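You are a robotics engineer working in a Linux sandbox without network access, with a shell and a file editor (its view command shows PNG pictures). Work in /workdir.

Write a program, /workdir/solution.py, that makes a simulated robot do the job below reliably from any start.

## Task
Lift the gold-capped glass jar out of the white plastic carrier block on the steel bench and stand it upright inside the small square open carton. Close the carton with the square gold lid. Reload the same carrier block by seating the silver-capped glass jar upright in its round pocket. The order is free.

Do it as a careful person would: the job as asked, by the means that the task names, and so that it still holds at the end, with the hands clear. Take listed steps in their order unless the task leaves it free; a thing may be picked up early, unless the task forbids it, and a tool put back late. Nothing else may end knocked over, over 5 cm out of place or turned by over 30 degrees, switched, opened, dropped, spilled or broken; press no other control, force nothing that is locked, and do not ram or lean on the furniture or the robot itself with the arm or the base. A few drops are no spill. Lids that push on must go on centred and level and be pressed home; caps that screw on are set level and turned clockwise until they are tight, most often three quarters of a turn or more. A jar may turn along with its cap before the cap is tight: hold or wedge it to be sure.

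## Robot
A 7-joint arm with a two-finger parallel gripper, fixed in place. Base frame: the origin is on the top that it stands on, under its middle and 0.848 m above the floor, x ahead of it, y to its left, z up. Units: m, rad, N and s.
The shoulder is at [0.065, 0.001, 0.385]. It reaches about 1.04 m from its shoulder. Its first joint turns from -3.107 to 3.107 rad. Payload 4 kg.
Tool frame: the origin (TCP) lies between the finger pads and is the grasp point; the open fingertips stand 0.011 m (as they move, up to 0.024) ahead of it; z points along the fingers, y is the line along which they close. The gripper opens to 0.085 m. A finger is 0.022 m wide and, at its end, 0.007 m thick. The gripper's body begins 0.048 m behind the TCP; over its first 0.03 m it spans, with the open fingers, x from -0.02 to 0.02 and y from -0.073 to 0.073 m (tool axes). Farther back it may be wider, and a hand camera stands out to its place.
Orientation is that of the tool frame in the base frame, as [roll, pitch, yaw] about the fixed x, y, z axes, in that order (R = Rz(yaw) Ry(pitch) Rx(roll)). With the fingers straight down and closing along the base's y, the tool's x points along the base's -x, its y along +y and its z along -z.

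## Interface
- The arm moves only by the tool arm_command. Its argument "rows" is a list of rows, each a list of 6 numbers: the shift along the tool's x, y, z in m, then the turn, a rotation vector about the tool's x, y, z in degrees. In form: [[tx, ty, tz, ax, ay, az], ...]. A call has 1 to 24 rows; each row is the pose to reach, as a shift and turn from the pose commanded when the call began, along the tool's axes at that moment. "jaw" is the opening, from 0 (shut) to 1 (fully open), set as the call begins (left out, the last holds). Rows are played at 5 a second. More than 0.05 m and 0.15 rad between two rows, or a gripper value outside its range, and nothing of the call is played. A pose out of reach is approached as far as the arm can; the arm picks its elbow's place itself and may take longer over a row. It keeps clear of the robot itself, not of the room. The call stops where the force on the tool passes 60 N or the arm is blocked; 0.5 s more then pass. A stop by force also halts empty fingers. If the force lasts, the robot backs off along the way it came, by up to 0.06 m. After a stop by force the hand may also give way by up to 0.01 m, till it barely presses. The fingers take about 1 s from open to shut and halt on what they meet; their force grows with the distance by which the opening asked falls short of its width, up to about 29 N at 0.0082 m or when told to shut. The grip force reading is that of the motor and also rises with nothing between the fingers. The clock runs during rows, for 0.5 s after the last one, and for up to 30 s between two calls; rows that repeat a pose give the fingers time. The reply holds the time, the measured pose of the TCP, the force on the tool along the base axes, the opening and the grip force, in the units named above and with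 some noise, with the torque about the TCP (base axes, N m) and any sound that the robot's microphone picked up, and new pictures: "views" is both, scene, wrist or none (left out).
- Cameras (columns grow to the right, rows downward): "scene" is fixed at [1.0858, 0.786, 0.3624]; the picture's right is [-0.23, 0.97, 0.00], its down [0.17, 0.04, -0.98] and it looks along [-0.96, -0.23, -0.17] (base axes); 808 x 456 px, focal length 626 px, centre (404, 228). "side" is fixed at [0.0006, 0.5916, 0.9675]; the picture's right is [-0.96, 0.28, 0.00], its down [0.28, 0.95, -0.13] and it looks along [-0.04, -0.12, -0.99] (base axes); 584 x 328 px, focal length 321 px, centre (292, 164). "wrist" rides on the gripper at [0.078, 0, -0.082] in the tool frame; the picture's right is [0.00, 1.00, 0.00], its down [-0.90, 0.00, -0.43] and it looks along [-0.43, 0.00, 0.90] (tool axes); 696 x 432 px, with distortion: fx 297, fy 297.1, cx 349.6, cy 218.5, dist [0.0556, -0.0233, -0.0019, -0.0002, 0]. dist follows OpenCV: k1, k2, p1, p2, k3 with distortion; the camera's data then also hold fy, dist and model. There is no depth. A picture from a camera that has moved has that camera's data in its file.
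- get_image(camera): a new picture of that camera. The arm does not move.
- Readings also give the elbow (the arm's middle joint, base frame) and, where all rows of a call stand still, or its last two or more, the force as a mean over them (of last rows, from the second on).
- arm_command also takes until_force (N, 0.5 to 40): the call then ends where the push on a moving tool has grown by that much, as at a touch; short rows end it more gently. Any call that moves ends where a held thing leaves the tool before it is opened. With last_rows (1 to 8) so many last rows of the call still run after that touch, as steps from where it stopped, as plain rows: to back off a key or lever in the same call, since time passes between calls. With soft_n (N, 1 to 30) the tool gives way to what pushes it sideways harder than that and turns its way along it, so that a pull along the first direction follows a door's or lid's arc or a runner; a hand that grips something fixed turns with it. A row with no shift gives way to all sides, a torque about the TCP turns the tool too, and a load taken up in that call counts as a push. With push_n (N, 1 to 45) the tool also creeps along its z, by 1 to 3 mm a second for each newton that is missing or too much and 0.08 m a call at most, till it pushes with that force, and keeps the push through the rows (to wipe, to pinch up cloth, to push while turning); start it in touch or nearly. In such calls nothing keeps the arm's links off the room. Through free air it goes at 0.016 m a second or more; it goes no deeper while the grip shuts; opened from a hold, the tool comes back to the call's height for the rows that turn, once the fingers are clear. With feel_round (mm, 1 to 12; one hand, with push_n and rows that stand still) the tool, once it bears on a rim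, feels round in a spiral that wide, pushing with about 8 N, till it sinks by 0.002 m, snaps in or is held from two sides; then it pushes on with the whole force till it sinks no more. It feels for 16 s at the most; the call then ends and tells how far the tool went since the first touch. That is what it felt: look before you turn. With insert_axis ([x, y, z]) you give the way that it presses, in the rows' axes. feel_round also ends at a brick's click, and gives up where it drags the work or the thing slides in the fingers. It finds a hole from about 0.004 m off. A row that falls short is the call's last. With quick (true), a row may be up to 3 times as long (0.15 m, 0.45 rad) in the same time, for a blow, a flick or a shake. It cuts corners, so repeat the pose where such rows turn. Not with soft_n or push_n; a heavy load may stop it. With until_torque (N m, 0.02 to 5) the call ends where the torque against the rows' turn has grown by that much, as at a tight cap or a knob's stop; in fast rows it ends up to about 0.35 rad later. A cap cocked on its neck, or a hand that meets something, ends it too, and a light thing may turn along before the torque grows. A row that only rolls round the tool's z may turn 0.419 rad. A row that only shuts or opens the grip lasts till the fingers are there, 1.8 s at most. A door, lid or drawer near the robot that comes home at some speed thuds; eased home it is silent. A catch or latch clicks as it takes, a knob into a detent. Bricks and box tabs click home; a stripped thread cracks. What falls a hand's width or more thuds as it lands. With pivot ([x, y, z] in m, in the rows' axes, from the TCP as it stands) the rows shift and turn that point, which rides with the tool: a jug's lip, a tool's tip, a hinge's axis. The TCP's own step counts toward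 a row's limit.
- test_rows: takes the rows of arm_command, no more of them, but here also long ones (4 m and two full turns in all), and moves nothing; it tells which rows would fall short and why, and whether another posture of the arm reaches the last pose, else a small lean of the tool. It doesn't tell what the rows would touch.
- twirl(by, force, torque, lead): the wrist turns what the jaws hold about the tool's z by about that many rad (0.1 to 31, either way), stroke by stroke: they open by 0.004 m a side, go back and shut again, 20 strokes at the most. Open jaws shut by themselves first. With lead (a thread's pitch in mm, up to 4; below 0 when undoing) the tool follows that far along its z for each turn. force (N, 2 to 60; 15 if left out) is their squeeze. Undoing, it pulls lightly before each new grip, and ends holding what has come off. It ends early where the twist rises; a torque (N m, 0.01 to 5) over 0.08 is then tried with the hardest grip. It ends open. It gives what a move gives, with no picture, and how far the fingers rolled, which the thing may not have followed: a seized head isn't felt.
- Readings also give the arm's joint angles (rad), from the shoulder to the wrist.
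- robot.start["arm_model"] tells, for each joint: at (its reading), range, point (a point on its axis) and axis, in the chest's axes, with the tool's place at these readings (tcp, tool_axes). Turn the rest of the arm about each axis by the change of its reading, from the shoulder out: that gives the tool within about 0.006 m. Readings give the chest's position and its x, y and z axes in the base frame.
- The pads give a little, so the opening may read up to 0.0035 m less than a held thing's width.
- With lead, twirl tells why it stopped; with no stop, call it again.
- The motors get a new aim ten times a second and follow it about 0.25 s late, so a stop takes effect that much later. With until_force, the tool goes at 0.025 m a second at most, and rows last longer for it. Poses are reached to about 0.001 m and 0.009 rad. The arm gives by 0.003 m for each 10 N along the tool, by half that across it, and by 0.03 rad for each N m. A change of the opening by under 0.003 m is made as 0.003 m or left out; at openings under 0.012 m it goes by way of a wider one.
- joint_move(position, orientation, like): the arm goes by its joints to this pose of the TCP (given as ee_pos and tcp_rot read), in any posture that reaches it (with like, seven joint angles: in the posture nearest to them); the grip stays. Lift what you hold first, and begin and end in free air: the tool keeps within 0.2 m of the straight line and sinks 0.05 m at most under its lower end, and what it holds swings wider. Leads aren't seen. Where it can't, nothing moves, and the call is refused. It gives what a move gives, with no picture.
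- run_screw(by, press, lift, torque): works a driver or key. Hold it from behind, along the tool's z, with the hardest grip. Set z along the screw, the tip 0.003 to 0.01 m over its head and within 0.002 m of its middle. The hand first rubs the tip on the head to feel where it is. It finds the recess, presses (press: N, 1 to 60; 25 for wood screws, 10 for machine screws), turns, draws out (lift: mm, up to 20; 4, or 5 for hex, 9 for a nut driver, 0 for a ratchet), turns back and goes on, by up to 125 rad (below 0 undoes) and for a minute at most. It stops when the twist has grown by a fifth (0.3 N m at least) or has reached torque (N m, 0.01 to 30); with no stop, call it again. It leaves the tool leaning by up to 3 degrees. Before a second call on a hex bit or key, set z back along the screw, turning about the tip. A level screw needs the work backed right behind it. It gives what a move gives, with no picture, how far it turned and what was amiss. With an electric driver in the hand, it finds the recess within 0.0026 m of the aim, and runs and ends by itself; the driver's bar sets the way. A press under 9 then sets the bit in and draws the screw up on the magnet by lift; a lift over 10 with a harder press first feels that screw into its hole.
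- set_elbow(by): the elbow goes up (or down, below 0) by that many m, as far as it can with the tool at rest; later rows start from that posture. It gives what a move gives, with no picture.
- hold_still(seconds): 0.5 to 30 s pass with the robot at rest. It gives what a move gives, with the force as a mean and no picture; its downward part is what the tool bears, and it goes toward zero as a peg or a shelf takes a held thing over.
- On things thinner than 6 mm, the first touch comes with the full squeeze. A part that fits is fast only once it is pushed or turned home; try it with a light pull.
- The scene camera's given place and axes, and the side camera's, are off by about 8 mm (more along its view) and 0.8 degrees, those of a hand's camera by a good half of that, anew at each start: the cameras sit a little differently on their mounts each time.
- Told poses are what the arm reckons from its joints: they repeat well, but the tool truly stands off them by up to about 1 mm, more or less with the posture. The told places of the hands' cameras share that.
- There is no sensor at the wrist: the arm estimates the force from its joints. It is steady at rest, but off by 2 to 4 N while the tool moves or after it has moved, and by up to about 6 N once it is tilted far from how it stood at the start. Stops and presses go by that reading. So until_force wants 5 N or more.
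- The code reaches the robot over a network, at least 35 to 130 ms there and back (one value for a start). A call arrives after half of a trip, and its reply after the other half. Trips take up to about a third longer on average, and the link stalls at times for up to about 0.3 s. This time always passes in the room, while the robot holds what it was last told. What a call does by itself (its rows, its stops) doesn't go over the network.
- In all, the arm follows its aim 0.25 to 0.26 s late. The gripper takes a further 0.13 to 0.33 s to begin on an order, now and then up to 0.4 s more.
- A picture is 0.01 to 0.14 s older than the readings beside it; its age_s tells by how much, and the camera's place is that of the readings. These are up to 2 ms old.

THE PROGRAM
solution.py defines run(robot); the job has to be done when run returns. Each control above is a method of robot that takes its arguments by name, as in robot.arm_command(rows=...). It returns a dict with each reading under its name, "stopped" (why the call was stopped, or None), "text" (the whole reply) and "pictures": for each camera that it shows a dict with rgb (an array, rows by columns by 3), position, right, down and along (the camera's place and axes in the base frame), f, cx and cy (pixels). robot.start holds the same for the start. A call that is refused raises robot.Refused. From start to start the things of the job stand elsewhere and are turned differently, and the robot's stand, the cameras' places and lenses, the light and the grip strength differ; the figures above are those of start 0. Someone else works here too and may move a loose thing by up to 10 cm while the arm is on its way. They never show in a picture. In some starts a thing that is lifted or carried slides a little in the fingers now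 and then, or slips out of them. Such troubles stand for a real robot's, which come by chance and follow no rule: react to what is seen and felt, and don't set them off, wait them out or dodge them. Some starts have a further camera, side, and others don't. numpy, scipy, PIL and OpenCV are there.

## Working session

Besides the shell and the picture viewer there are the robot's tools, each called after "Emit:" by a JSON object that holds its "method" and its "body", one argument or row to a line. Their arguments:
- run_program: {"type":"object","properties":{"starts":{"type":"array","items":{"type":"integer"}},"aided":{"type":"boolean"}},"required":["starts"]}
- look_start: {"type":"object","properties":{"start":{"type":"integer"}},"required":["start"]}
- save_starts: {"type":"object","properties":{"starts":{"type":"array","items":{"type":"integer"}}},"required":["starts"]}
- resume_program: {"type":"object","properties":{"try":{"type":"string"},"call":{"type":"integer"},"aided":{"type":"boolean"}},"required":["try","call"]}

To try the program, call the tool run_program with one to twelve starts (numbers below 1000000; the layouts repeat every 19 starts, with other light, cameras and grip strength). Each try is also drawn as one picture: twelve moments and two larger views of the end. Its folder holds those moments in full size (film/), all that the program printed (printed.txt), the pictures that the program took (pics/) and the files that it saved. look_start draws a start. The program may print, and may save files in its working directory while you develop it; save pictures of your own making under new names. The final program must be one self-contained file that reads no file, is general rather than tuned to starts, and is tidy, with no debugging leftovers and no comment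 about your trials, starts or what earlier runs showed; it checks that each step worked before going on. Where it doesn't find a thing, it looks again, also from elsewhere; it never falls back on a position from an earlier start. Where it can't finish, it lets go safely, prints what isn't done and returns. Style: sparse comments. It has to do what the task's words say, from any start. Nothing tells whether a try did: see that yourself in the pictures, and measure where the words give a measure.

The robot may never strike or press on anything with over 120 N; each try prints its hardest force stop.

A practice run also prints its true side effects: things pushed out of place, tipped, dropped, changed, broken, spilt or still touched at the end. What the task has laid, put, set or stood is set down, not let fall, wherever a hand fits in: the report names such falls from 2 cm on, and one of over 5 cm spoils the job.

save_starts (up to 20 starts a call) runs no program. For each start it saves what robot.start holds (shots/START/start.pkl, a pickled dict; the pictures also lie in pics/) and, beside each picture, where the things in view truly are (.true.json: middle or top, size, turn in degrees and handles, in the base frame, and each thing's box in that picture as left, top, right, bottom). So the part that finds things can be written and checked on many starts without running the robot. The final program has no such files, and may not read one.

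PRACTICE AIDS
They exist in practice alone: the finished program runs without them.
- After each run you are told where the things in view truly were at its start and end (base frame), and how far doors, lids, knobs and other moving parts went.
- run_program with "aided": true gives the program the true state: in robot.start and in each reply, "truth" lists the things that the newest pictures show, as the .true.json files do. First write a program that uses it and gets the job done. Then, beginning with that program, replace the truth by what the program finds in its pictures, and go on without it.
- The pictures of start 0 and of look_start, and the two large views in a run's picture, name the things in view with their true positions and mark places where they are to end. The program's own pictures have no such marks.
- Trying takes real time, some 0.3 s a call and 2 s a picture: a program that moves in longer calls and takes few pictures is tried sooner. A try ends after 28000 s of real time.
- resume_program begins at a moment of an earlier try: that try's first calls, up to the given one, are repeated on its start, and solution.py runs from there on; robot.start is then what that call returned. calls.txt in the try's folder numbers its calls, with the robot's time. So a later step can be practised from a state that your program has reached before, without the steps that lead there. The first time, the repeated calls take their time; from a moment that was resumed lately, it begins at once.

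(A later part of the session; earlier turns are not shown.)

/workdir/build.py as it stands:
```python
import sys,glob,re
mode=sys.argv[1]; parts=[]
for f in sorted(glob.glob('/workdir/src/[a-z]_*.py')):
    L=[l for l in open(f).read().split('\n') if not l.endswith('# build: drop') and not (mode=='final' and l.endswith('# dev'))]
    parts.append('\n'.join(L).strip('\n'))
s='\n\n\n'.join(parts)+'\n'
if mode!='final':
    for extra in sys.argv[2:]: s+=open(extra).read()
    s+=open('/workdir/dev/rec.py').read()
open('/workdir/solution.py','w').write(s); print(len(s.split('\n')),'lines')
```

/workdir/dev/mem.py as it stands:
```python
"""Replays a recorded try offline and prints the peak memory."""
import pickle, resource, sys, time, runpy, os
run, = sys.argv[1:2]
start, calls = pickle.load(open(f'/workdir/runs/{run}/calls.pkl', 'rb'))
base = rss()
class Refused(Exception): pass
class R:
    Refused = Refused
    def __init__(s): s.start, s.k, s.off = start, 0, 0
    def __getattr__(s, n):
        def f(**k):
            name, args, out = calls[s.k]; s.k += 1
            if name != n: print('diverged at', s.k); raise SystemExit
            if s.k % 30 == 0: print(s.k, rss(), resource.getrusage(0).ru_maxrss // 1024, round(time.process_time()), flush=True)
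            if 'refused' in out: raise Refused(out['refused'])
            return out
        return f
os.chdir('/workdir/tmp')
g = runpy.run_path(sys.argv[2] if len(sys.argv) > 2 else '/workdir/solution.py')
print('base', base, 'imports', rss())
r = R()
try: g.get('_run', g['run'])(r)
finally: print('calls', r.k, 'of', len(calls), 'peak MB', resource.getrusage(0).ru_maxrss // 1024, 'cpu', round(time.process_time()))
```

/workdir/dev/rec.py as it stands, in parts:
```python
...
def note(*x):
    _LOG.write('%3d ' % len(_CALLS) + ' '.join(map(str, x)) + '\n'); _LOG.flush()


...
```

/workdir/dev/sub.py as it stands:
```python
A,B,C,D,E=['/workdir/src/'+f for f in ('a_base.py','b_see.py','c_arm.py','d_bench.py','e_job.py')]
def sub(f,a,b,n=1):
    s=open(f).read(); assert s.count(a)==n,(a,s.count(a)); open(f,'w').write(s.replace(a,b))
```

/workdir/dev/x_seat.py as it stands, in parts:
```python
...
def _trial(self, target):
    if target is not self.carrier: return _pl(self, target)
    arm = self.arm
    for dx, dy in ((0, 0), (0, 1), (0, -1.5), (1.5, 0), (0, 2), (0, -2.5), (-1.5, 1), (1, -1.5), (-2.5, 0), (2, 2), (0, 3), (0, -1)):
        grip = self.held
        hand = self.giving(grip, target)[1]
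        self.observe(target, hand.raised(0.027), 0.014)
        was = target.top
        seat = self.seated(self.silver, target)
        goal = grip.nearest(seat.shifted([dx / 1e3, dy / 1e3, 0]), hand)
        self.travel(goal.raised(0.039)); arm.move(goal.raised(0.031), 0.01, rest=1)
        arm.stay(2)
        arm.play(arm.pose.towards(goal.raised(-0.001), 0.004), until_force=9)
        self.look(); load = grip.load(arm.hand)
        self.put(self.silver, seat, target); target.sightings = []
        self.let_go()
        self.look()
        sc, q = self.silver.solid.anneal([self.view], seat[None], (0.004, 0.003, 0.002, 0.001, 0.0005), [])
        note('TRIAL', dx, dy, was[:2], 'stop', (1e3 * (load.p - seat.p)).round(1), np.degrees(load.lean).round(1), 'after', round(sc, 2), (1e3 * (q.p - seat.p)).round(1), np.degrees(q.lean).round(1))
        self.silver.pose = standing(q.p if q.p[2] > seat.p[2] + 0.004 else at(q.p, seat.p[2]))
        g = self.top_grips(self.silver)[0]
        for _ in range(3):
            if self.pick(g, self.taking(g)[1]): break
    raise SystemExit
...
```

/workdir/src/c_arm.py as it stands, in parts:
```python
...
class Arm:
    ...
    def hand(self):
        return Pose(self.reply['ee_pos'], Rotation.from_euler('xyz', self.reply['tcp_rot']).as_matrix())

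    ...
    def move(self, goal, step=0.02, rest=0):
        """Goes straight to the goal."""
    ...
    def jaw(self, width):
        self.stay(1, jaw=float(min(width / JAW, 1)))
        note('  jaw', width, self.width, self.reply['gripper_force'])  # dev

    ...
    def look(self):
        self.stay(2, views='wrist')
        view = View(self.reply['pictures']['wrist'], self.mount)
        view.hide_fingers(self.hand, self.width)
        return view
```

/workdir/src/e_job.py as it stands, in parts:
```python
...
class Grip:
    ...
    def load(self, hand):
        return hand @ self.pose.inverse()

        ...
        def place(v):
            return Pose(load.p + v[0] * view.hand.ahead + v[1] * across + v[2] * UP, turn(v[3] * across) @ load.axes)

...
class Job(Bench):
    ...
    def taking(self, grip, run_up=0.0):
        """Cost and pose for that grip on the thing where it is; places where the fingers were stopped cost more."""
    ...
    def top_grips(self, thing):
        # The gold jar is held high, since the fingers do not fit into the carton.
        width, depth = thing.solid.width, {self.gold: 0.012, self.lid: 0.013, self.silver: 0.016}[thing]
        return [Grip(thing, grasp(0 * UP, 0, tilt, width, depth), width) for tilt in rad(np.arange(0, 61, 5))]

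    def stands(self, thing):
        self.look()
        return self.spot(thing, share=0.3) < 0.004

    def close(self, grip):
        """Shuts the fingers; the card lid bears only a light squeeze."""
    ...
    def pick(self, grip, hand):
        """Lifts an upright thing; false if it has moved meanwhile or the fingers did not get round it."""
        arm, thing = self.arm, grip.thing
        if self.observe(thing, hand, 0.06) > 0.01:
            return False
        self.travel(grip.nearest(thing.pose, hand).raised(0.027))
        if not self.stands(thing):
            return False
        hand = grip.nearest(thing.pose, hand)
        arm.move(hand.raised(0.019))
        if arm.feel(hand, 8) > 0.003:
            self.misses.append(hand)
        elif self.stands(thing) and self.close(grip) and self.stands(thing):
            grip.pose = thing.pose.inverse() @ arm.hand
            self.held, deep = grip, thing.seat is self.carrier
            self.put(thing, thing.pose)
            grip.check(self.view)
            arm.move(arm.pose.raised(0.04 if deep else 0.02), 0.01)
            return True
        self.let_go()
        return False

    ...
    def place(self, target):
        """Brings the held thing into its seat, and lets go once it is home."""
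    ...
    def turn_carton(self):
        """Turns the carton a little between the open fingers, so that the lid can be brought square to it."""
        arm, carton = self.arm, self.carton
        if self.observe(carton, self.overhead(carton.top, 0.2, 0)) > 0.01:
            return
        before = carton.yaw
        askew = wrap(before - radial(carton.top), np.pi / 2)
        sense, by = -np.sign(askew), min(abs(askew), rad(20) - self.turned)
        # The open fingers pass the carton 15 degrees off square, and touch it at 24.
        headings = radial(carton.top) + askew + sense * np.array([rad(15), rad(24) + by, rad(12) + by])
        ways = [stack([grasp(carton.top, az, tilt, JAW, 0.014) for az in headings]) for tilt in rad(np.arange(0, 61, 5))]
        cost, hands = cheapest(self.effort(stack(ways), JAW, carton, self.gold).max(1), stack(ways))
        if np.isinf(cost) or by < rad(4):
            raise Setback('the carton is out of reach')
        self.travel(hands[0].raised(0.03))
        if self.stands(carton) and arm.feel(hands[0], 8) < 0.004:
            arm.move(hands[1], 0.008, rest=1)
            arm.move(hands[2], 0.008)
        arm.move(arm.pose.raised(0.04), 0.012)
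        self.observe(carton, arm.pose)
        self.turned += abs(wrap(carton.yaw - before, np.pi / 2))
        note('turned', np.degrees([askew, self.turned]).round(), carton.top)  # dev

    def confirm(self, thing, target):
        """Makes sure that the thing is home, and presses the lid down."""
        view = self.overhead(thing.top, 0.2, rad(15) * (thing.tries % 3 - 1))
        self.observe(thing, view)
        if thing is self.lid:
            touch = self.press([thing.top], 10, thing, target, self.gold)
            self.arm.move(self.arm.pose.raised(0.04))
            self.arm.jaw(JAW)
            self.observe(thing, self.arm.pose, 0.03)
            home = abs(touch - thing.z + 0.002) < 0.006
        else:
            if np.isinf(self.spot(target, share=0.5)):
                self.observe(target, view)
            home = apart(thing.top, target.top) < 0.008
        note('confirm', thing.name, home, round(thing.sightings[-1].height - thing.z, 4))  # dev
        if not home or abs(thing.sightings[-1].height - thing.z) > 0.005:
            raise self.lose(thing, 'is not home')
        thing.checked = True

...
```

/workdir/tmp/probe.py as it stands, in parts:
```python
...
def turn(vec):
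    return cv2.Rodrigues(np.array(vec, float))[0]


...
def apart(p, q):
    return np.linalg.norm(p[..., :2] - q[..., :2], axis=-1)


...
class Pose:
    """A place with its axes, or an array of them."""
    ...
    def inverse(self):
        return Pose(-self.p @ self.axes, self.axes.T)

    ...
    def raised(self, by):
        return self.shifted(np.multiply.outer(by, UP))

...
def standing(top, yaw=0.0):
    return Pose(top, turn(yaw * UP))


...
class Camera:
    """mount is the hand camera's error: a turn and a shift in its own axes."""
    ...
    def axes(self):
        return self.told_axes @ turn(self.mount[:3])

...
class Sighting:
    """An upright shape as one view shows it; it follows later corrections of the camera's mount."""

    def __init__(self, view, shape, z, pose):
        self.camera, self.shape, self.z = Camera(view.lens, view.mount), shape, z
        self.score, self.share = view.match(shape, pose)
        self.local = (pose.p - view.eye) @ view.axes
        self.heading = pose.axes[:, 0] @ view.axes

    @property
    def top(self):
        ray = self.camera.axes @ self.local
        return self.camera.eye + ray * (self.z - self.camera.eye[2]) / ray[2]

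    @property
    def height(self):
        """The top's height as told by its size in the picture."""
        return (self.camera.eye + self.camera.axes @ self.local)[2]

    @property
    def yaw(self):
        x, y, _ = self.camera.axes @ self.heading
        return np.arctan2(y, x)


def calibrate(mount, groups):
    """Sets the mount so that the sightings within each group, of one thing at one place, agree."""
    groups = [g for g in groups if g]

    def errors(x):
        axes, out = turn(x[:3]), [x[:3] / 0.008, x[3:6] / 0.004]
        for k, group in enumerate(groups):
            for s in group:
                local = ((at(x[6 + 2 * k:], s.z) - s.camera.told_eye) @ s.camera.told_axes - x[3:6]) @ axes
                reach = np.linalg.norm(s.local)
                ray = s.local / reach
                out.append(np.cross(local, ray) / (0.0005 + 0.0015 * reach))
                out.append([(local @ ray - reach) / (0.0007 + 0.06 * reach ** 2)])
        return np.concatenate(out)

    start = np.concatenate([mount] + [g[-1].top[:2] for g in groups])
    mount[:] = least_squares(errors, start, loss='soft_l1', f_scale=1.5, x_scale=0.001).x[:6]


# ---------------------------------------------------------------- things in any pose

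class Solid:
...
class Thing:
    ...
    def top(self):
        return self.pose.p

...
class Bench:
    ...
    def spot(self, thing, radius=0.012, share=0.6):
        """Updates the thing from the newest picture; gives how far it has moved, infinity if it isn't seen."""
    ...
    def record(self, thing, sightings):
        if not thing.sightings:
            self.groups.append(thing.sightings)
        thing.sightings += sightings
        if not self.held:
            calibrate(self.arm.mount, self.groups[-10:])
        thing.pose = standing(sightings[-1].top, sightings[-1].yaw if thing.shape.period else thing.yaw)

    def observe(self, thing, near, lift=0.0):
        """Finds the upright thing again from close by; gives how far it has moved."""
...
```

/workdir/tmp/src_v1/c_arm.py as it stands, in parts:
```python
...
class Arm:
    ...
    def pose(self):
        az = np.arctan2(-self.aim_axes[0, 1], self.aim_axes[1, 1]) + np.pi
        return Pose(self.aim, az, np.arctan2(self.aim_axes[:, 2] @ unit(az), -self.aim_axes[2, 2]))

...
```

```bash
cd /workdir/dev && cat > e4.py <<'EOF'
from sub import *
s=open(B).read()
i=s.index("def calibrate(mount, groups):"); j=s.index("# ---------------------------------------------------------------- things in any pose")
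open(B,'w').write(s[:i]+'''def calibrate(mount, groups):
    """Sets the mount so that the sightings within each group, of one thing at one place, agree,
    and a thing that was seen in the grip lies midway between the pads."""
    groups = [g for g in groups if g]
    seen, index = sum(groups, []), np.repeat(np.arange(len(groups)), [len(g) for g in groups])
    cameras = Pose([s.camera.told_eye for s in seen], [s.camera.told_axes for s in seen])
    reach = np.linalg.norm([s.local for s in seen], axis=1, keepdims=True)
    rays = np.array([s.local for s in seen]) / reach

    def errors(x):
        points = np.c_[x[6:].reshape(-1, 2)[index], [s.z for s in seen]]
        local = (np.einsum('ni,nij->nj', points - cameras.p, cameras.axes) - x[3:6]) @ turn(x[:3])
        return np.r_[x[:3] / 0.008, x[3:6] / 0.004, np.ravel(np.cross(local, rays) / (0.0005 + 0.0015 * reach)),
                     np.ravel((np.sum(local * rays, 1, keepdims=True) - reach) / (0.0007 + 0.06 * reach ** 2)),
                     [(p - s.grip.p) @ s.grip.axes[:, 1] / 0.0002 for p, s in zip(points, seen) if s.grip]]

    start = np.concatenate([mount] + [g[-1].top[:2] for g in groups])
    mount[:] = least_squares(errors, start, loss='soft_l1', f_scale=1.5, x_scale=0.001).x[:6]


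'''+s[j:])
sub(B, '''    """An upright shape as one view shows it; it follows later corrections of the camera's mount."""
''', '''    """An upright shape as one view shows it; it follows later corrections of the camera's mount.
    grip is the hand's pose if the fingers were shut on it."""
''')
sub(B, "        self.camera, self.shape, self.z = Camera(view.lens, view.mount), shape, z\n", "        self.camera, self.shape, self.z, self.grip = Camera(view.lens, view.mount), shape, z, None\n")
sub(D, "self.groups[-10:]", "self.groups[:30]")
sub(D, "        thing.pose = standing(sightings[-1].top, sightings[-1].yaw if thing.shape.period else thing.yaw)",
"""        last = thing.sightings[-1]
        thing.pose = standing(last.top, last.yaw if thing.shape.period else thing.yaw)""")
sub(E, '''        arm = self.arm
        if grip.thing is not self.lid:
            arm.jaw(grip.width - 0.006)''', '''        arm = self.arm
        for touched in filter(None, (grip.thing, grip.thing.seat)):
            touched.sightings = []
        if grip.thing is not self.lid:
            arm.jaw(grip.width - 0.006)''')
sub(E, '''    def stands(self, thing):
        self.look()
        return self.spot(thing, share=0.3) < 0.004
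''', '''    def stands(self, thing, within=0.004):
        self.look()
        return self.spot(thing, share=0.3) < within
''')
sub(E, '''and self.close(grip) and self.stands(thing):
''', '''and self.close(grip) and self.stands(thing, 0.007):
            thing.sightings[-1].grip = arm.hand
            self.record(thing, [])
            note('gripped', (arm.hand.inverse() @ thing.pose).p * 1e3, arm.mount * 1e3)  # dev
''')
sub(E, '''        arm.move(arm.pose.raised(0.04), 0.012)
        self.observe(carton, arm.pose)''', '''        arm.move(arm.pose.raised(0.04), 0.012)
        carton.sightings = []
        self.observe(carton, arm.pose)''')
EOF
python3 e4.py; cd ..; sed -i "s/^RESUME.*//" dev/x_seat.py; python3 build.py dev; for r in 404 407; do python3 dev/mem.py 038_start$r | tail -1; grep -E "gripped|mount|spot (carrier|carton|lid)" tmp/log.txt | cut -c1-110; done
```

```text
1653 lines
calls 166 of 175 peak MB 280 cpu 23
  0 spot lid 0.012 [([0.2101, 0.7237], 0.98, 1.0, 0.1)]
  0 spot carton 0.012 [([-0.0213, 0.763], 0.95, 1.0, -0.7)]
  0 spot carrier block 0.012 [([0.0226, 0.5004], 0.96, 1.0, 1.6)]
  0 mount [ 3.8951 -1.2746 -3.9784 -3.7696  1.7854 -4.1994] [('lid', array([0.2086, 0.7235, 0.016 ]), 68.0), (
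  0 gripped [-1.6429 -0.4967 10.8445] [ 4.1877 -2.324  -3.9299 -2.4835  1.8614 -4.3532]
  0 spot carton 0.012 [([-0.0187, 0.7632], 0.9, 1.0, 1.0)]
  0 spot carton 0.012 [([-0.018, 0.7642], 0.95, 1.0, -0.7)]
  0 gripped [-0.0477 -0.7484  4.6019] [ 3.8575 -2.6909 -2.8838 -1.9053  1.6181 -4.1422]
  0 spot carrier block 0.012 [([0.0227, 0.5008], 0.96, 1.0, 1.3), ([0.0287, 0.5012], 0.34, 1.0, 0.4)]
  0 spot carrier block 0.012 [([0.0233, 0.5008], 0.97, 1.0, 0.9)]
  0 spot lid 0.012 []
  0 spot lid 0.13 [([0.2276, 0.7806], 0.98, 1.0, 1.4), ([0.3023, 0.7532], 0.11, 1.0, 0.2)]
  0 spot lid 0.012 [([0.2273, 0.7804], 0.98, 1.0, 1.2)]
  0 spot lid 0.012 [([0.2272, 0.7802], 0.98, 1.0, 0.6)]
  0 spot lid 0.012 [([0.2272, 0.78], 0.98, 0.89, 0.8)]
  0 spot lid 0.012 [([0.2257, 0.7805], 0.98, 0.79, 0.9)]
  0 gripped [-2.1767 -0.5107  3.3639] [ 3.9023 -2.7881 -3.0659 -1.6609  1.7226 -3.753 ]
  0 spot carton 0.012 [([-0.0173, 0.7633], 0.94, 1.0, -2.7)]
  0 spot carton 0.13 [([-0.0521, 0.8877], 0.19, 0.77, -0.0), ([-0.1186, 0.8439], 0.18, 0.93, -0.5)]
  0 spot carton 0.13 [([-0.1149, 0.8316], 0.23, 0.71, 0.4), ([-0.0479, 0.8809], 0.25, 0.64, 0.1)]
calls 117 of 309 peak MB 299 cpu 23
  0 spot lid 0.012 [([0.1878, 0.8825], 0.98, 1.0, -1.2)]
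  0 spot carton 0.012 [([0.044, 0.8719], 0.94, 1.0, -1.8)]
  0 spot carrier block 0.012 [([0.0273, 0.5531], 0.96, 1.0, -1.8)]
  0 mount [-4.5336  2.4886  0.4193  9.61   -2.4868 -0.8053] [('lid', array([0.1916, 0.8832, 0.016 ]), 23.0), (
  0 gripped [-2.7538  0.6243 11.7679] [-4.9802  4.4887  0.1641  7.3367 -2.605  -2.1028]
  0 spot carton 0.012 [([0.0382, 0.8721], 0.85, 1.0, 0.7)]
  0 spot carton 0.13 [([0.1658, 0.8858], 0.49, 0.88, 0.7), ([-0.0494, 0.8731], 0.3, 0.56, -0.2)]
  0 spot carton 0.012 [([0.0391, 0.8724], 0.95, 1.0, -0.5)]
  0 gripped [-0.1568  0.3376  3.9998] [-4.482   5.051  -1.3056  6.8335 -1.9089 -2.4414]
  0 spot carrier block 0.012 [([0.027, 0.55], 0.94, 1.0, 0.5), ([0.0227, 0.5527], 0.26, 0.86, -0.9)]Traceback (most recent call last):
  File "/workdir/dev/mem.py", line 23, in <module>
    try: g.get('_run', g['run'])(r)
         ~~~~~~~~~~~~~~~~~~~~~~~^^^
  File "/workdir/solution.py", line 1614, in run
    job.persist(job.work, 20)
    ~~~~~~~~~~~^^^^^^^^^^^^^^
  File "/workdir/solution.py", line 1606, in persist
    return action()
  File "/workdir/solution.py", line 1582, in work
    self.advance(*step)
    ~~~~~~~~~~~~^^^^^^^
  File "/workdir/solution.py", line 1560, in advance
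    self.place(target)
    ~~~~~~~~~~^^^^^^^^
  File "/workdir/solution.py", line 1392, in place
    if self.insert(target, depth):
       ~~~~~~~~~~~^^^^^^^^^^^^^^^
  File "/workdir/solution.py", line 1366, in insert
    if self.has_left(target) and self.spot(target, share=0.3) > 0.012:
       ~~~~~~~~~~~~~^^^^^^^^
  File "/workdir/solution.py", line 1348, in has_left
    score, share = self.look().match(target.shape, target.pose)
                   ~~~~~~~~~^^
  File "/workdir/solution.py", line 1007, in look
    self.view = self.arm.look()
                ~~~~~~~~~~~~~^^
  File "/workdir/solution.py", line 786, in look
    view = View(self.reply['pictures']['wrist'], self.mount)
                ~~~~~~~~~~~~~~~~~~~~~~^^^^^^^^^
KeyError: 'wrist'
```

```bash
cd /workdir && python3 build.py dev dev/x_seat.py
```

```text
1681 lines
```

Emit:
{"method": "run_program", "body": {
  "starts": [407,220,240],
  "aided": true
}}

```text
start 407: the program ran to its end; ended at 223 s after 144 calls; force stops 0; side effects: none; picture: runs/043_start407/film.png
truly, at the start (base frame, m): gold-capped cream jar middle [0.025, 0.55, 0.083], turned -90.0 degrees; gift box top [0.04, 0.872, 0.003], turned 63.0 degrees; carton lid middle [0.19, 0.883, 0.008], turned 22.0 degrees; jar carton middle [0.04, 0.872, 0.027], turned 63.0 degrees; silver-capped cream jar middle [0.21, 0.59, 0.021], turned -90.0 degrees; puck top [0.025, 0.55, 0.062], turned -90.0 degrees; jar cap middle [0.025, 0.55, 0.1], turned -90.0 degrees; check scale tare button middle [0.179, 0.34, 0.019], slid to -0.0 (shut 0.0, open 0.002); jar cap middle [0.21, 0.59, 0.038], turned -90.0 degrees; jar puck middle [0.025, 0.55, 0.044], turned -90.0 degrees; outfeed start button middle [0.205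, 0.23, 0.068], slid to -0.0 (shut 0.0, open 0.003); check scale middle [0.265, 0.395, 0.009], turned -90.0 degrees; press ram middle [0.46, 0.41, 0.185], slid to -0.0 (shut 0.0, open 0.056); capper button middle [0.29, 0.235, 0.068], slid to -0.0 (shut 0.0, open 0.003); outfeed stop button middle [0.205, 0.17, 0.068], slid to -0.0 (shut 0.0, open 0.003); counter reset button middle [0.29, 0.175, 0.068], slid to -0.0 (shut 0.0, open 0.003)
truly, at the end (base frame, m): gift box top [0.038, 0.875, 0.003], turned 63.0 degrees; carton lid middle [0.19, 0.883, 0.008], turned 22.0 degrees; jar carton middle [0.038, 0.875, 0.027], turned 63.0 degrees; silver-capped cream jar middle [0.027, 0.548, 0.087], turned -80.0 degrees; puck top [0.027, 0.55, 0.062], turned -90.0 degrees; jar cap middle [0.026, 0.544, 0.104], turned -80.0 degrees; jar puck middle [0.027, 0.55, 0.044], turned -90.0 degrees; packing drawer middle [0.052, 0.57, -0.11], slid to 0.0 (shut 0.0, open 0.34); check scale tare button middle [0.179, 0.34, 0.019], slid to -0.0 (shut 0.0, open 0.002); check scale middle [0.265, 0.395, 0.009], turned -90.0 degrees; jar cap middle [0.036, 0.877, 0.042], turned -88.0 degrees; inner plug middle [0.364, 0.593, 0.007], turned -90.0 degrees; outfeed start button middle [0.205, 0.23, 0.068], slid to -0.0 (shut 0.0, open 0.003); inner plug middle [0.364, 0.657, 0.007], turned -90.0 degrees; inner plug middle [0.364, 0.722, 0.007], turned -90.0 degrees; capper button middle [0.29, 0.235, 0.068], slid to -0.0 (shut 0.0, open 0.003)
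truly, parts that move: check scale tare button slides from 0 (shut) to 2 (open) mm: -0 at the start, -0 to -0 on the way, -0 at the end; outfeed start button slides from 0 (shut) to 3 (open) mm: -0 at the start, -0 to -0 on the way, -0 at the end; press ram slides from 0 (shut) to 56 (open) mm: -0 at the start, -0 to -0 on the way, -0 at the end; capper button slides from 0 (shut) to 3 (open) mm: -0 at the start, -0 to -0 on the way, -0 at the end; outfeed stop button slides from 0 (shut) to 3 (open) mm: -0 at the start, -0 to -0 on the way, -0 at the end; counter reset button slides from 0 (shut) to 3 (open) mm: -0 at the start, -0 to -0 on the way, -0 at the end; packing drawer slides from 0 (shut) to 340 (open) mm: 0 at the start, 0 to 0 on the way, 0 at the end; seals drawer slides from 0 (shut) to 340 (open) mm: 0 at the start, 0 to 0 on the way, 0 at the end
 File "solution.py", line 1626, in _trial
    hand = self.giving(grip, target)[1]
           ~~~~~~~~~~~^^^^^^^^^^^^^^
  File "solution.py", line 1287, in giving
    hands = grip.hands(self.seated(grip.thing, target))
            ^^^^^^^^^^
AttributeError: 'NoneType' object has no attribute 'hands'

start 220: the program ran to its end; ended at 327 s after 218 calls; force stops 0; side effects: none; picture: runs/043_start220/film.png
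truly, at the start (base frame, m): gold-capped cream jar middle [0.025, 0.5, 0.083], turned -90.0 degrees; gift box top [0.09, 0.765, 0.003], turned 16.0 degrees; carton lid middle [0.249, 0.698, 0.008], turned 18.0 degrees; jar carton middle [0.09, 0.765, 0.027], turned 16.0 degrees; silver-capped cream jar middle [0.21, 0.54, 0.021], turned -90.0 degrees; puck top [0.025, 0.5, 0.062], turned -90.0 degrees; jar cap middle [0.025, 0.5, 0.1], turned -90.0 degrees; jar puck middle [0.025, 0.5, 0.044], turned -90.0 degrees; jar cap middle [0.21, 0.54, 0.038], turned -90.0 degrees; check scale tare button middle [0.179, 0.29, 0.019], slid to -0.0 (shut 0.0, open 0.002); check scale middle [0.265, 0.345, 0.009], turned -90.0 degrees; outfeed start button middle [0.205, 0.18, 0.068], slid to -0.0 (shut 0.0, open 0.003); press lever middle [0.455, 0.322, 0.302], turned to -0.0 degrees (shut 0.0, open 90.0); packing drawer middle [0.052, 0.52, -0.11], slid to 0.0 (shut 0.0, open 0.34); press ram middle [0.46, 0.36, 0.185], slid to -0.0 (shut 0.0, open 0.056); capper button middle [0.29, 0.185, 0.068], slid to -0.0 (shut 0.0, open 0.003)
truly, at the end (base frame, m): gift box top [0.09, 0.765, 0.003], turned 16.0 degrees; carton lid middle [0.249, 0.698, 0.008], turned 18.0 degrees; jar carton middle [0.09, 0.765, 0.027], turned 16.0 degrees; silver-capped cream jar middle [0.025, 0.499, 0.09], turned -69.0 degrees; puck top [0.025, 0.502, 0.062], turned -90.0 degrees; jar cap middle [0.025, 0.492, 0.106], turned -69.0 degrees; jar puck middle [0.025, 0.502, 0.044], turned -90.0 degrees; packing drawer middle [0.052, 0.52, -0.11], slid to 0.0 (shut 0.0, open 0.34); check scale tare button middle [0.179, 0.29, 0.019], slid to -0.0 (shut 0.0, open 0.002); jar cap middle [0.089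, 0.766, 0.042], turned -94.0 degrees; check scale middle [0.265, 0.345, 0.009], turned -90.0 degrees; inner plug middle [0.364, 0.543, 0.007], turned -90.0 degrees; outfeed start button middle [0.205, 0.18, 0.068], slid to -0.0 (shut 0.0, open 0.003); inner plug middle [0.364, 0.607, 0.007], turned -90.0 degrees; inner plug middle [0.364, 0.672, 0.007], turned -90.0 degrees; outfeed stop button middle [0.205, 0.12, 0.068], slid to -0.0 (shut 0.0, open 0.003)
truly, parts that move: check scale tare button slides from 0 (shut) to 2 (open) mm: -0 at the start, -0 to -0 on the way, -0 at the end; outfeed start button slides from 0 (shut) to 3 (open) mm: -0 at the start, -0 to -0 on the way, -0 at the end; press lever turns from 0 (shut) to 90 (open) degrees: -0 at the start, -0 to -0 on the way, -0 at the end; packing drawer slides from 0 (shut) to 340 (open) mm: 0 at the start, 0 to 0 on the way, 0 at the end; press ram slides from 0 (shut) to 56 (open) mm: -0 at the start, -0 to -0 on the way, -0 at the end; capper button slides from 0 (shut) to 3 (open) mm: -0 at the start, -0 to -0 on the way, -0 at the end; outfeed stop button slides from 0 (shut) to 3 (open) mm: -0 at the start, -0 to -0 on the way, -0 at the end
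 File "solution.py", line 1626, in _trial
    hand = self.giving(grip, target)[1]
           ~~~~~~~~~~~^^^^^^^^^^^^^^
  File "solution.py", line 1287, in giving
    hands = grip.hands(self.seated(grip.thing, target))
            ^^^^^^^^^^
AttributeError: 'NoneType' object has no attribute 'hands'

start 240: the program ran to its end; ended at 225 s after 149 calls; force stops 0; side effects: none; picture: runs/043_start240/film.png
truly, at the start (base frame, m): gold-capped cream jar middle [0.025, 0.55, 0.083], turned -90.0 degrees; gift box top [0.089, 0.817, 0.003], turned -70.0 degrees; carton lid middle [0.233, 0.762, 0.008], turned 136.0 degrees; jar carton middle [0.089, 0.817, 0.027], turned -70.0 degrees; silver-capped cream jar middle [0.21, 0.59, 0.021], turned -90.0 degrees; puck top [0.025, 0.55, 0.062], turned -90.0 degrees; jar cap middle [0.025, 0.55, 0.1], turned -90.0 degrees; jar puck middle [0.025, 0.55, 0.044], turned -90.0 degrees; check scale tare button middle [0.179, 0.34, 0.019], slid to -0.0 (shut 0.0, open 0.002); jar cap middle [0.21, 0.59, 0.038], turned -90.0 degrees; outfeed start button middle [0.205, 0.23, 0.068], slid to -0.0 (shut 0.0, open 0.003); check scale middle [0.265, 0.395, 0.009], turned -90.0 degrees; outfeed stop button middle [0.205, 0.17, 0.068], slid to -0.0 (shut 0.0, open 0.003); capper button middle [0.29, 0.235, 0.068], slid to -0.0 (shut 0.0, open 0.003); packing drawer middle [0.052, 0.57, -0.11], slid to 0.0 (shut 0.0, open 0.34); press ram middle [0.46, 0.41, 0.185], slid to -0.0 (shut 0.0, open 0.056)
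truly, at the end (base frame, m): gift box top [0.089, 0.817, 0.003], turned -70.0 degrees; carton lid middle [0.233, 0.762, 0.008], turned 136.0 degrees; jar carton middle [0.089, 0.817, 0.027], turned -70.0 degrees; silver-capped cream jar middle [0.025, 0.548, 0.087], turned -81.0 degrees; puck top [0.026, 0.55, 0.062], turned -90.0 degrees; jar cap middle [0.023, 0.545, 0.105], turned -81.0 degrees; jar puck middle [0.026, 0.55, 0.044], turned -90.0 degrees; packing drawer middle [0.052, 0.57, -0.11], slid to 0.0 (shut 0.0, open 0.34); check scale tare button middle [0.179, 0.34, 0.019], slid to -0.0 (shut 0.0, open 0.002); jar cap middle [0.089, 0.817, 0.042], turned -90.0 degrees; check scale middle [0.265, 0.395, 0.009], turned -90.0 degrees; inner plug middle [0.364, 0.593, 0.007], turned -90.0 degrees; outfeed start button middle [0.205, 0.23, 0.068], slid to -0.0 (shut 0.0, open 0.003); inner plug middle [0.364, 0.657, 0.007], turned -90.0 degrees; inner plug middle [0.364, 0.722, 0.007], turned -90.0 degrees; capper button middle [0.29, 0.235, 0.068], slid to -0.0 (shut 0.0, open 0.003)
truly, parts that move: check scale tare button slides from 0 (shut) to 2 (open) mm: -0 at the start, -0 to -0 on the way, -0 at the end; outfeed start button slides from 0 (shut) to 3 (open) mm: -0 at the start, -0 to -0 on the way, -0 at the end; outfeed stop button slides from 0 (shut) to 3 (open) mm: -0 at the start, -0 to -0 on the way, -0 at the end; capper button slides from 0 (shut) to 3 (open) mm: -0 at the start, -0 to -0 on the way, -0 at the end; packing drawer slides from 0 (shut) to 340 (open) mm: 0 at the start, 0 to 0 on the way, 0 at the end; press ram slides from 0 (shut) to 56 (open) mm: -0 at the start, -0 to -0 on the way, -0 at the end; press lever turns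 from 0 (shut) to 90 (open) degrees: -0 at the start, -0 to -0 on the way, -0 at the end
 File "solution.py", line 1626, in _trial
    hand = self.giving(grip, target)[1]
           ~~~~~~~~~~~^^^^^^^^^^^^^^
  File "solution.py", line 1287, in giving
    hands = grip.hands(self.seated(grip.thing, target))
            ^^^^^^^^^^
AttributeError: 'NoneType' object has no attribute 'hands'
```

```bash
cd /workdir && for d in runs/043*; do echo $d; tail -2 $d/printed.txt; grep -E "TRIAL|SETBACK|Trace" $d/log.txt | cut -c1-120; grep gripped $d/log.txt | sed -n '1p;2p;$p' | cut -c1-120; done
```

```text
runs/043_start220
AttributeError: 'NoneType' object has no attribute 'hands'

116 TRIAL 0 0 [0.0249 0.5008] stop [-0.3 -0.6  0.3] 0.1 after 0.76 [-0.4  5.   0.7] 14.3
138 TRIAL 0 1 [0.0248 0.5009] stop [-0.2  0.8 -0.1] 0.2 after 0.77 [-0.1 -0.1 -1.9] 2.0
160 TRIAL 0 -1.5 [0.0245 0.5022] stop [ 0.3 -0.7  0. ] 0.3 after 0.75 [ 1.1  1.  -0.8] 7.3
182 TRIAL 1.5 0 [0.0248 0.5024] stop [ 0.4 -0.2 -0.1] 0.3 after 0.76 [-0.2 -1.  -1.6] 2.0
204 TRIAL 0 2 [0.0249 0.5029] stop [ 0.1  2.1 17.1] 0.1 after 0.53 [  0.4 -10.    4.3] 12.3
218 Traceback (most recent call last):
 67 gripped [-1.355  -0.1929 10.8221] [-6.7401  6.6322 -4.7051 -2.5303  4.7758  2.8187]
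101 gripped [-0.3246 -0.5112  4.1012] [-6.7912  6.4618 -4.5424 -2.168   4.6635  3.0158]
192 gripped [-0.8887 -0.2577  3.804 ] [-7.0354  6.4205 -4.4656 -2.0729  4.5688  3.0453]
runs/043_start240
AttributeError: 'NoneType' object has no attribute 'hands'

116 TRIAL 0 0 [0.0253 0.5502] stop [ 0.1 -0.  10.9] 0.0 after 0.76 [-2.7 -9.6  0.8] 10.6
149 Traceback (most recent call last):
 68 gripped [-2.078   0.0271 11.0417] [ 0.5402 -1.7296  2.0916 -0.3105 -1.5764 -4.5768]
101 gripped [ 0.226  -0.2408  4.3999] [ 0.4444 -1.5414  2.1646 -0.2071 -1.7498 -4.5042]
101 gripped [ 0.226  -0.2408  4.3999] [ 0.4444 -1.5414  2.1646 -0.2071 -1.7498 -4.5042]
runs/043_start407
AttributeError: 'NoneType' object has no attribute 'hands'

118 TRIAL 0 0 [0.0267 0.55  ] stop [-0.  -0.9 10.4] 0.3 after 0.78 [-1.5 -8.4  3.1] 13.2
144 Traceback (most recent call last):
 70 gripped [-2.6483  0.5321 12.193 ] [-4.599   5.3871 -0.1415  7.3674 -2.4409 -2.2392]
103 gripped [-0.7137  0.4334  3.8965] [-3.5689  5.8247 -1.8234  6.8244 -1.6383 -2.4009]
103 gripped [-0.7137  0.4334  3.8965] [-3.5689  5.8247 -1.8234  6.8244 -1.6383 -2.4009]
```

```bash
cd /workdir && cat > dev/t22.py <<'EOF'
import pickle, sys, numpy as np
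np.set_printoptions(precision=1, suppress=True)
for run in sys.argv[1:]:
    st, C = pickle.load(open(f'/workdir/runs/{run}/calls.pkl', 'rb'))
    log = open(f'/workdir/runs/{run}/log.txt').read().split('\n')
    k0 = [int(l.split()[0]) for l in log if 'plan silver' in l][0]
    print(run)
    for k, (n, a, o) in enumerate(C, 1):
        if k0 < k < k0 + 28 and o.get('pictures'):
            T = o['truth']; get = lambda name: [t for t in T if t.get('name', t.get('what', '')) == name]
            if k == k0 + 100: print(T[:2])
            pos = lambda t: np.array(t.get('middle', t.get('top'))) * 1e3
            h = np.array(o['ee_pos']) * 1e3
            caps = sorted(get('jar cap'), key=lambda t: np.linalg.norm(pos(t) - h))[:1]
            print(k, 'hand', h, 'cap', [pos(t) - h for t in caps], 'jar', [pos(t) - h for t in get('silver-capped cream jar')], 'puck', [pos(t)[:2] for t in get('jar puck')], [l[4:75] for l in log if l.startswith('%3d spot' % k)][:1])
EOF
python3 dev/t22.py 043_start240 043_start407 043_start220 | sed 's/array//g' | cut -c1-220
```

```text
043_start240Traceback (most recent call last):
  File "/workdir/dev/t22.py", line 14, in <module>
    caps = sorted(get('jar cap'), key=lambda t: np.linalg.norm(pos(t) - h))[:1]
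           ~~~~~~^^^^^^^^^^^^^^^^^^^^^^^^^^^^^^^^^^^^^^^^^^^^^^^^^^^^^^^^^^
  File "/workdir/dev/t22.py", line 14, in <lambda>
    caps = sorted(get('jar cap'), key=lambda t: np.linalg.norm(pos(t) - h))[:1]
                                                               ~~~^^^
  File "/workdir/dev/t22.py", line 12, in <lambda>
    pos = lambda t: np.array(t.get('middle', t.get('top'))) * 1e3
                    ~~~~~~~~~~~~~~~~~~~~~~~~~~~~~~~~~~~~~~~~^~~~~
TypeError: unsupported operand type(s) for *: 'NoneType' and 'float'
```

```bash
cd /workdir && python3 -c "
import pickle
st,C=pickle.load(open('runs/043_start240/calls.pkl','rb'))
print([t for t in C[100][2]['truth'] if 'cap' in str(t)][:1])" | cut -c1-500
```

```text
[{'name': 'silver-capped cream jar', 'centre': [0.21, 0.59, 0.021], 'size': [0.054, 0.054, 0.041], 'yaw': -90.0, 'tilt': 0, 'foot_top_z': [0.0, 0.041]}]
```

```bash
cd /workdir && sed -i "s/t.get('middle', t.get('top'))/t.get('centre', t.get('top'))/; s/'jar', \[pos(t) - h for t in/'jar', [(pos(t) - h, t['tilt']) for t in/" dev/t22.py && python3 dev/t22.py 043_start240 043_start407 043_start220 | sed 's/array//g' | cut -c1-200
```

```text
043_start240
93 hand [209.5 588.9 112.7] cap [([  0.5,   1.1, -74.7])] jar [(([  0.5,   1.1, -91.7]), 0)] puck [([ 26., 550.])] ['spot silver-capped jar 0.012 [([0.2097, 0.5896], 0.86, 1.0, -0.7)]']
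95 hand [209.5 589.6  80.3] cap [([  0.5,   0.4, -42.3])] jar [(([  0.5,   0.4, -59.3]), 0)] puck [([ 26., 550.])] ['spot silver-capped jar 0.012 [([0.2098, 0.5892], 0.88, 1.0, -0.4)]']
99 hand [210.1 589.2  53.3] cap [([ -0.1,   0.8, -15.3])] jar [(([ -0.1,   0.8, -32.3]), 0)] puck [([ 26., 550.])] ['spot silver-capped jar 0.012 [([0.2098, 0.5892], 0.9, 1.0, 0.1)]']
101 hand [210.3 589.3  53.4] cap [([ -0.3,   0.7, -15.4])] jar [(([ -0.3,   0.7, -32.4]), 0)] puck [([ 26., 550.])] ['spot silver-capped jar 0.012 [([0.2099, 0.5895], 0.89, 0.68, 0.5)]']
107 hand [ 25.9 510.5 216.3] cap [([  0.1,   0.5, -15.3])] jar [(([  0.1,   0.5, -32.3]), 0)] puck [([ 26., 550.])] ['spot carrier block 0.012 [([0.0253, 0.5502], 0.92, 1.0, 1.4), ([0.0314,']
112 hand [ 25.6 550.  126.3] cap [([  0.4,   1. , -15.3])] jar [(([  0.4,   1. , -33.3]), 0)] puck [([ 26., 550.])] []
116 hand [ 25.9 550.5 155.7] cap [([ -2.9,  -5.5, -50.7])] jar [(([ -0.9,  -2.5, -68.7]), 12)] puck [([ 26., 550.])] []
043_start407
95 hand [210.9 588.8 113.1] cap [([ -0.9,   1.2, -75.1])] jar [(([ -0.9,   1.2, -92.1]), 0)] puck [([ 27., 550.])] ['spot silver-capped jar 0.012 [([0.2108, 0.5907], 0.87, 1.0, -1.2)]']
97 hand [210.2 591.1  80.6] cap [([ -0.2,  -1.1, -42.6])] jar [(([ -0.2,  -1.1, -59.6]), 0)] puck [([ 27., 550.])] ['spot silver-capped jar 0.012 [([0.2104, 0.5906], 0.84, 1.0, 0.1)]']
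101 hand [210.4 590.7  52.9] cap [([ -0.4,  -0.7, -14.9])] jar [(([ -0.4,  -0.7, -31.9]), 0)] puck [([ 27., 550.])] ['spot silver-capped jar 0.012 [([0.2103, 0.5907], 0.9, 1.0, 0.0)]']
103 hand [210.3 590.7  52.9] cap [([  0.7,  -0.7, -14.9])] jar [(([  0.7,  -0.7, -31.9]), 0)] puck [([ 27., 550.])] ['spot silver-capped jar 0.012 [([0.2109, 0.5899], 0.89, 0.68, 0.0)]']
109 hand [ 25.4 493.5 175.6] cap [([  0.6,  -0.5, -15.6])] jar [(([  0.6,  -0.5, -32.6]), 0)] puck [([ 27., 550.])] ['spot carrier block 0.012 [([0.0267, 0.55], 0.94, 1.0, 0.6), ([0.032, 0.']
114 hand [ 26.3 549.8 125.3] cap [([  0.7,  -0.8, -15.3])] jar [(([  0.7,   0.2, -32.3]), 2)] puck [([ 27., 550.])] []
118 hand [ 26.4 550.6 155.8] cap [([ -0.4,  -6.6, -51.8])] jar [(([  0.6,  -2.6, -68.8]), 13)] puck [([ 27., 550.])] []
043_start220
93 hand [209.9 540.6 112.2] cap [([  0.1,  -0.6, -74.2])] jar [(([  0.1,  -0.6, -91.2]), 0)] puck [([ 25., 500.])] ['spot silver-capped jar 0.012 [([0.2096, 0.5402], 0.88, 1.0, 0.0)]']
95 hand [209.2 540.3  79.9] cap [([  0.8,  -0.3, -41.9])] jar [(([  0.8,  -0.3, -58.9]), 0)] puck [([ 25., 500.])] ['spot silver-capped jar 0.012 [([0.2095, 0.54], 0.92, 1.0, 0.0)]']
99 hand [209.1 540.1  53.2] cap [([  0.9,  -0.1, -15.2])] jar [(([  0.9,  -0.1, -32.2]), 0)] puck [([ 25., 500.])] ['spot silver-capped jar 0.012 [([0.2099, 0.54], 0.95, 1.0, 0.1)]']
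101 hand [209.8 540.   53.1] cap [([  0.2,   0. , -15.1])] jar [(([  0.2,   0. , -32.1]), 0)] puck [([ 25., 500.])] ['spot silver-capped jar 0.012 [([0.2089, 0.54], 0.92, 0.7, 0.2)]']
107 hand [ 25.  460.2 176.3] cap [([  0. ,  -0.2, -15.3])] jar [(([  0. ,  -0.2, -32.3]), 0)] puck [([ 25., 500.])] ['spot carrier block 0.012 [([0.0249, 0.5008], 0.91, 0.99, 1.4), ([0.0149']
112 hand [ 25.1 500.5 115.4] cap [([ -0.1,  -0.5, -15.4])] jar [(([ -0.1,  -0.5, -32.4]), 0)] puck [([ 25., 500.])] []
116 hand [ 25.8 500.9 143.4] cap [([ -0.8,  -0.9, -43.4])] jar [(([ -0.8,  -0.9, -60.4]), 0)] puck [([ 25., 500.])] []
```

```bash
cd /workdir/dev && python3 - <<'EOF'
from sub import *
sub(E, "home = apart(thing.top, target.top) < 0.008", "home = apart(thing.top, target.top) < (0.004 if target is self.carrier else 0.008)")
EOF
cat > x_cycle.py <<'EOF'

_cf = Job.confirm
def _again(self, thing, target):
    _cf(self, thing, target)
    if thing is self.silver:
        self.cycles = getattr(self, 'cycles', 0) + 1
        note('CYCLE', self.cycles, target.top[:2], np.degrees(target.yaw).round(), self.arm.mount * 1e3)
        if self.cycles >= 10: raise SystemExit
        thing.tries = 0
        g = self.top_grips(thing)[0]
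        for _ in range(3):
            if self.pick(g, self.taking(g)[1]): return self.place(target)
        raise SystemExit
Job.confirm = _again
EOF
cd ..; python3 build.py dev dev/x_cycle.py
```

```text
1667 lines
```

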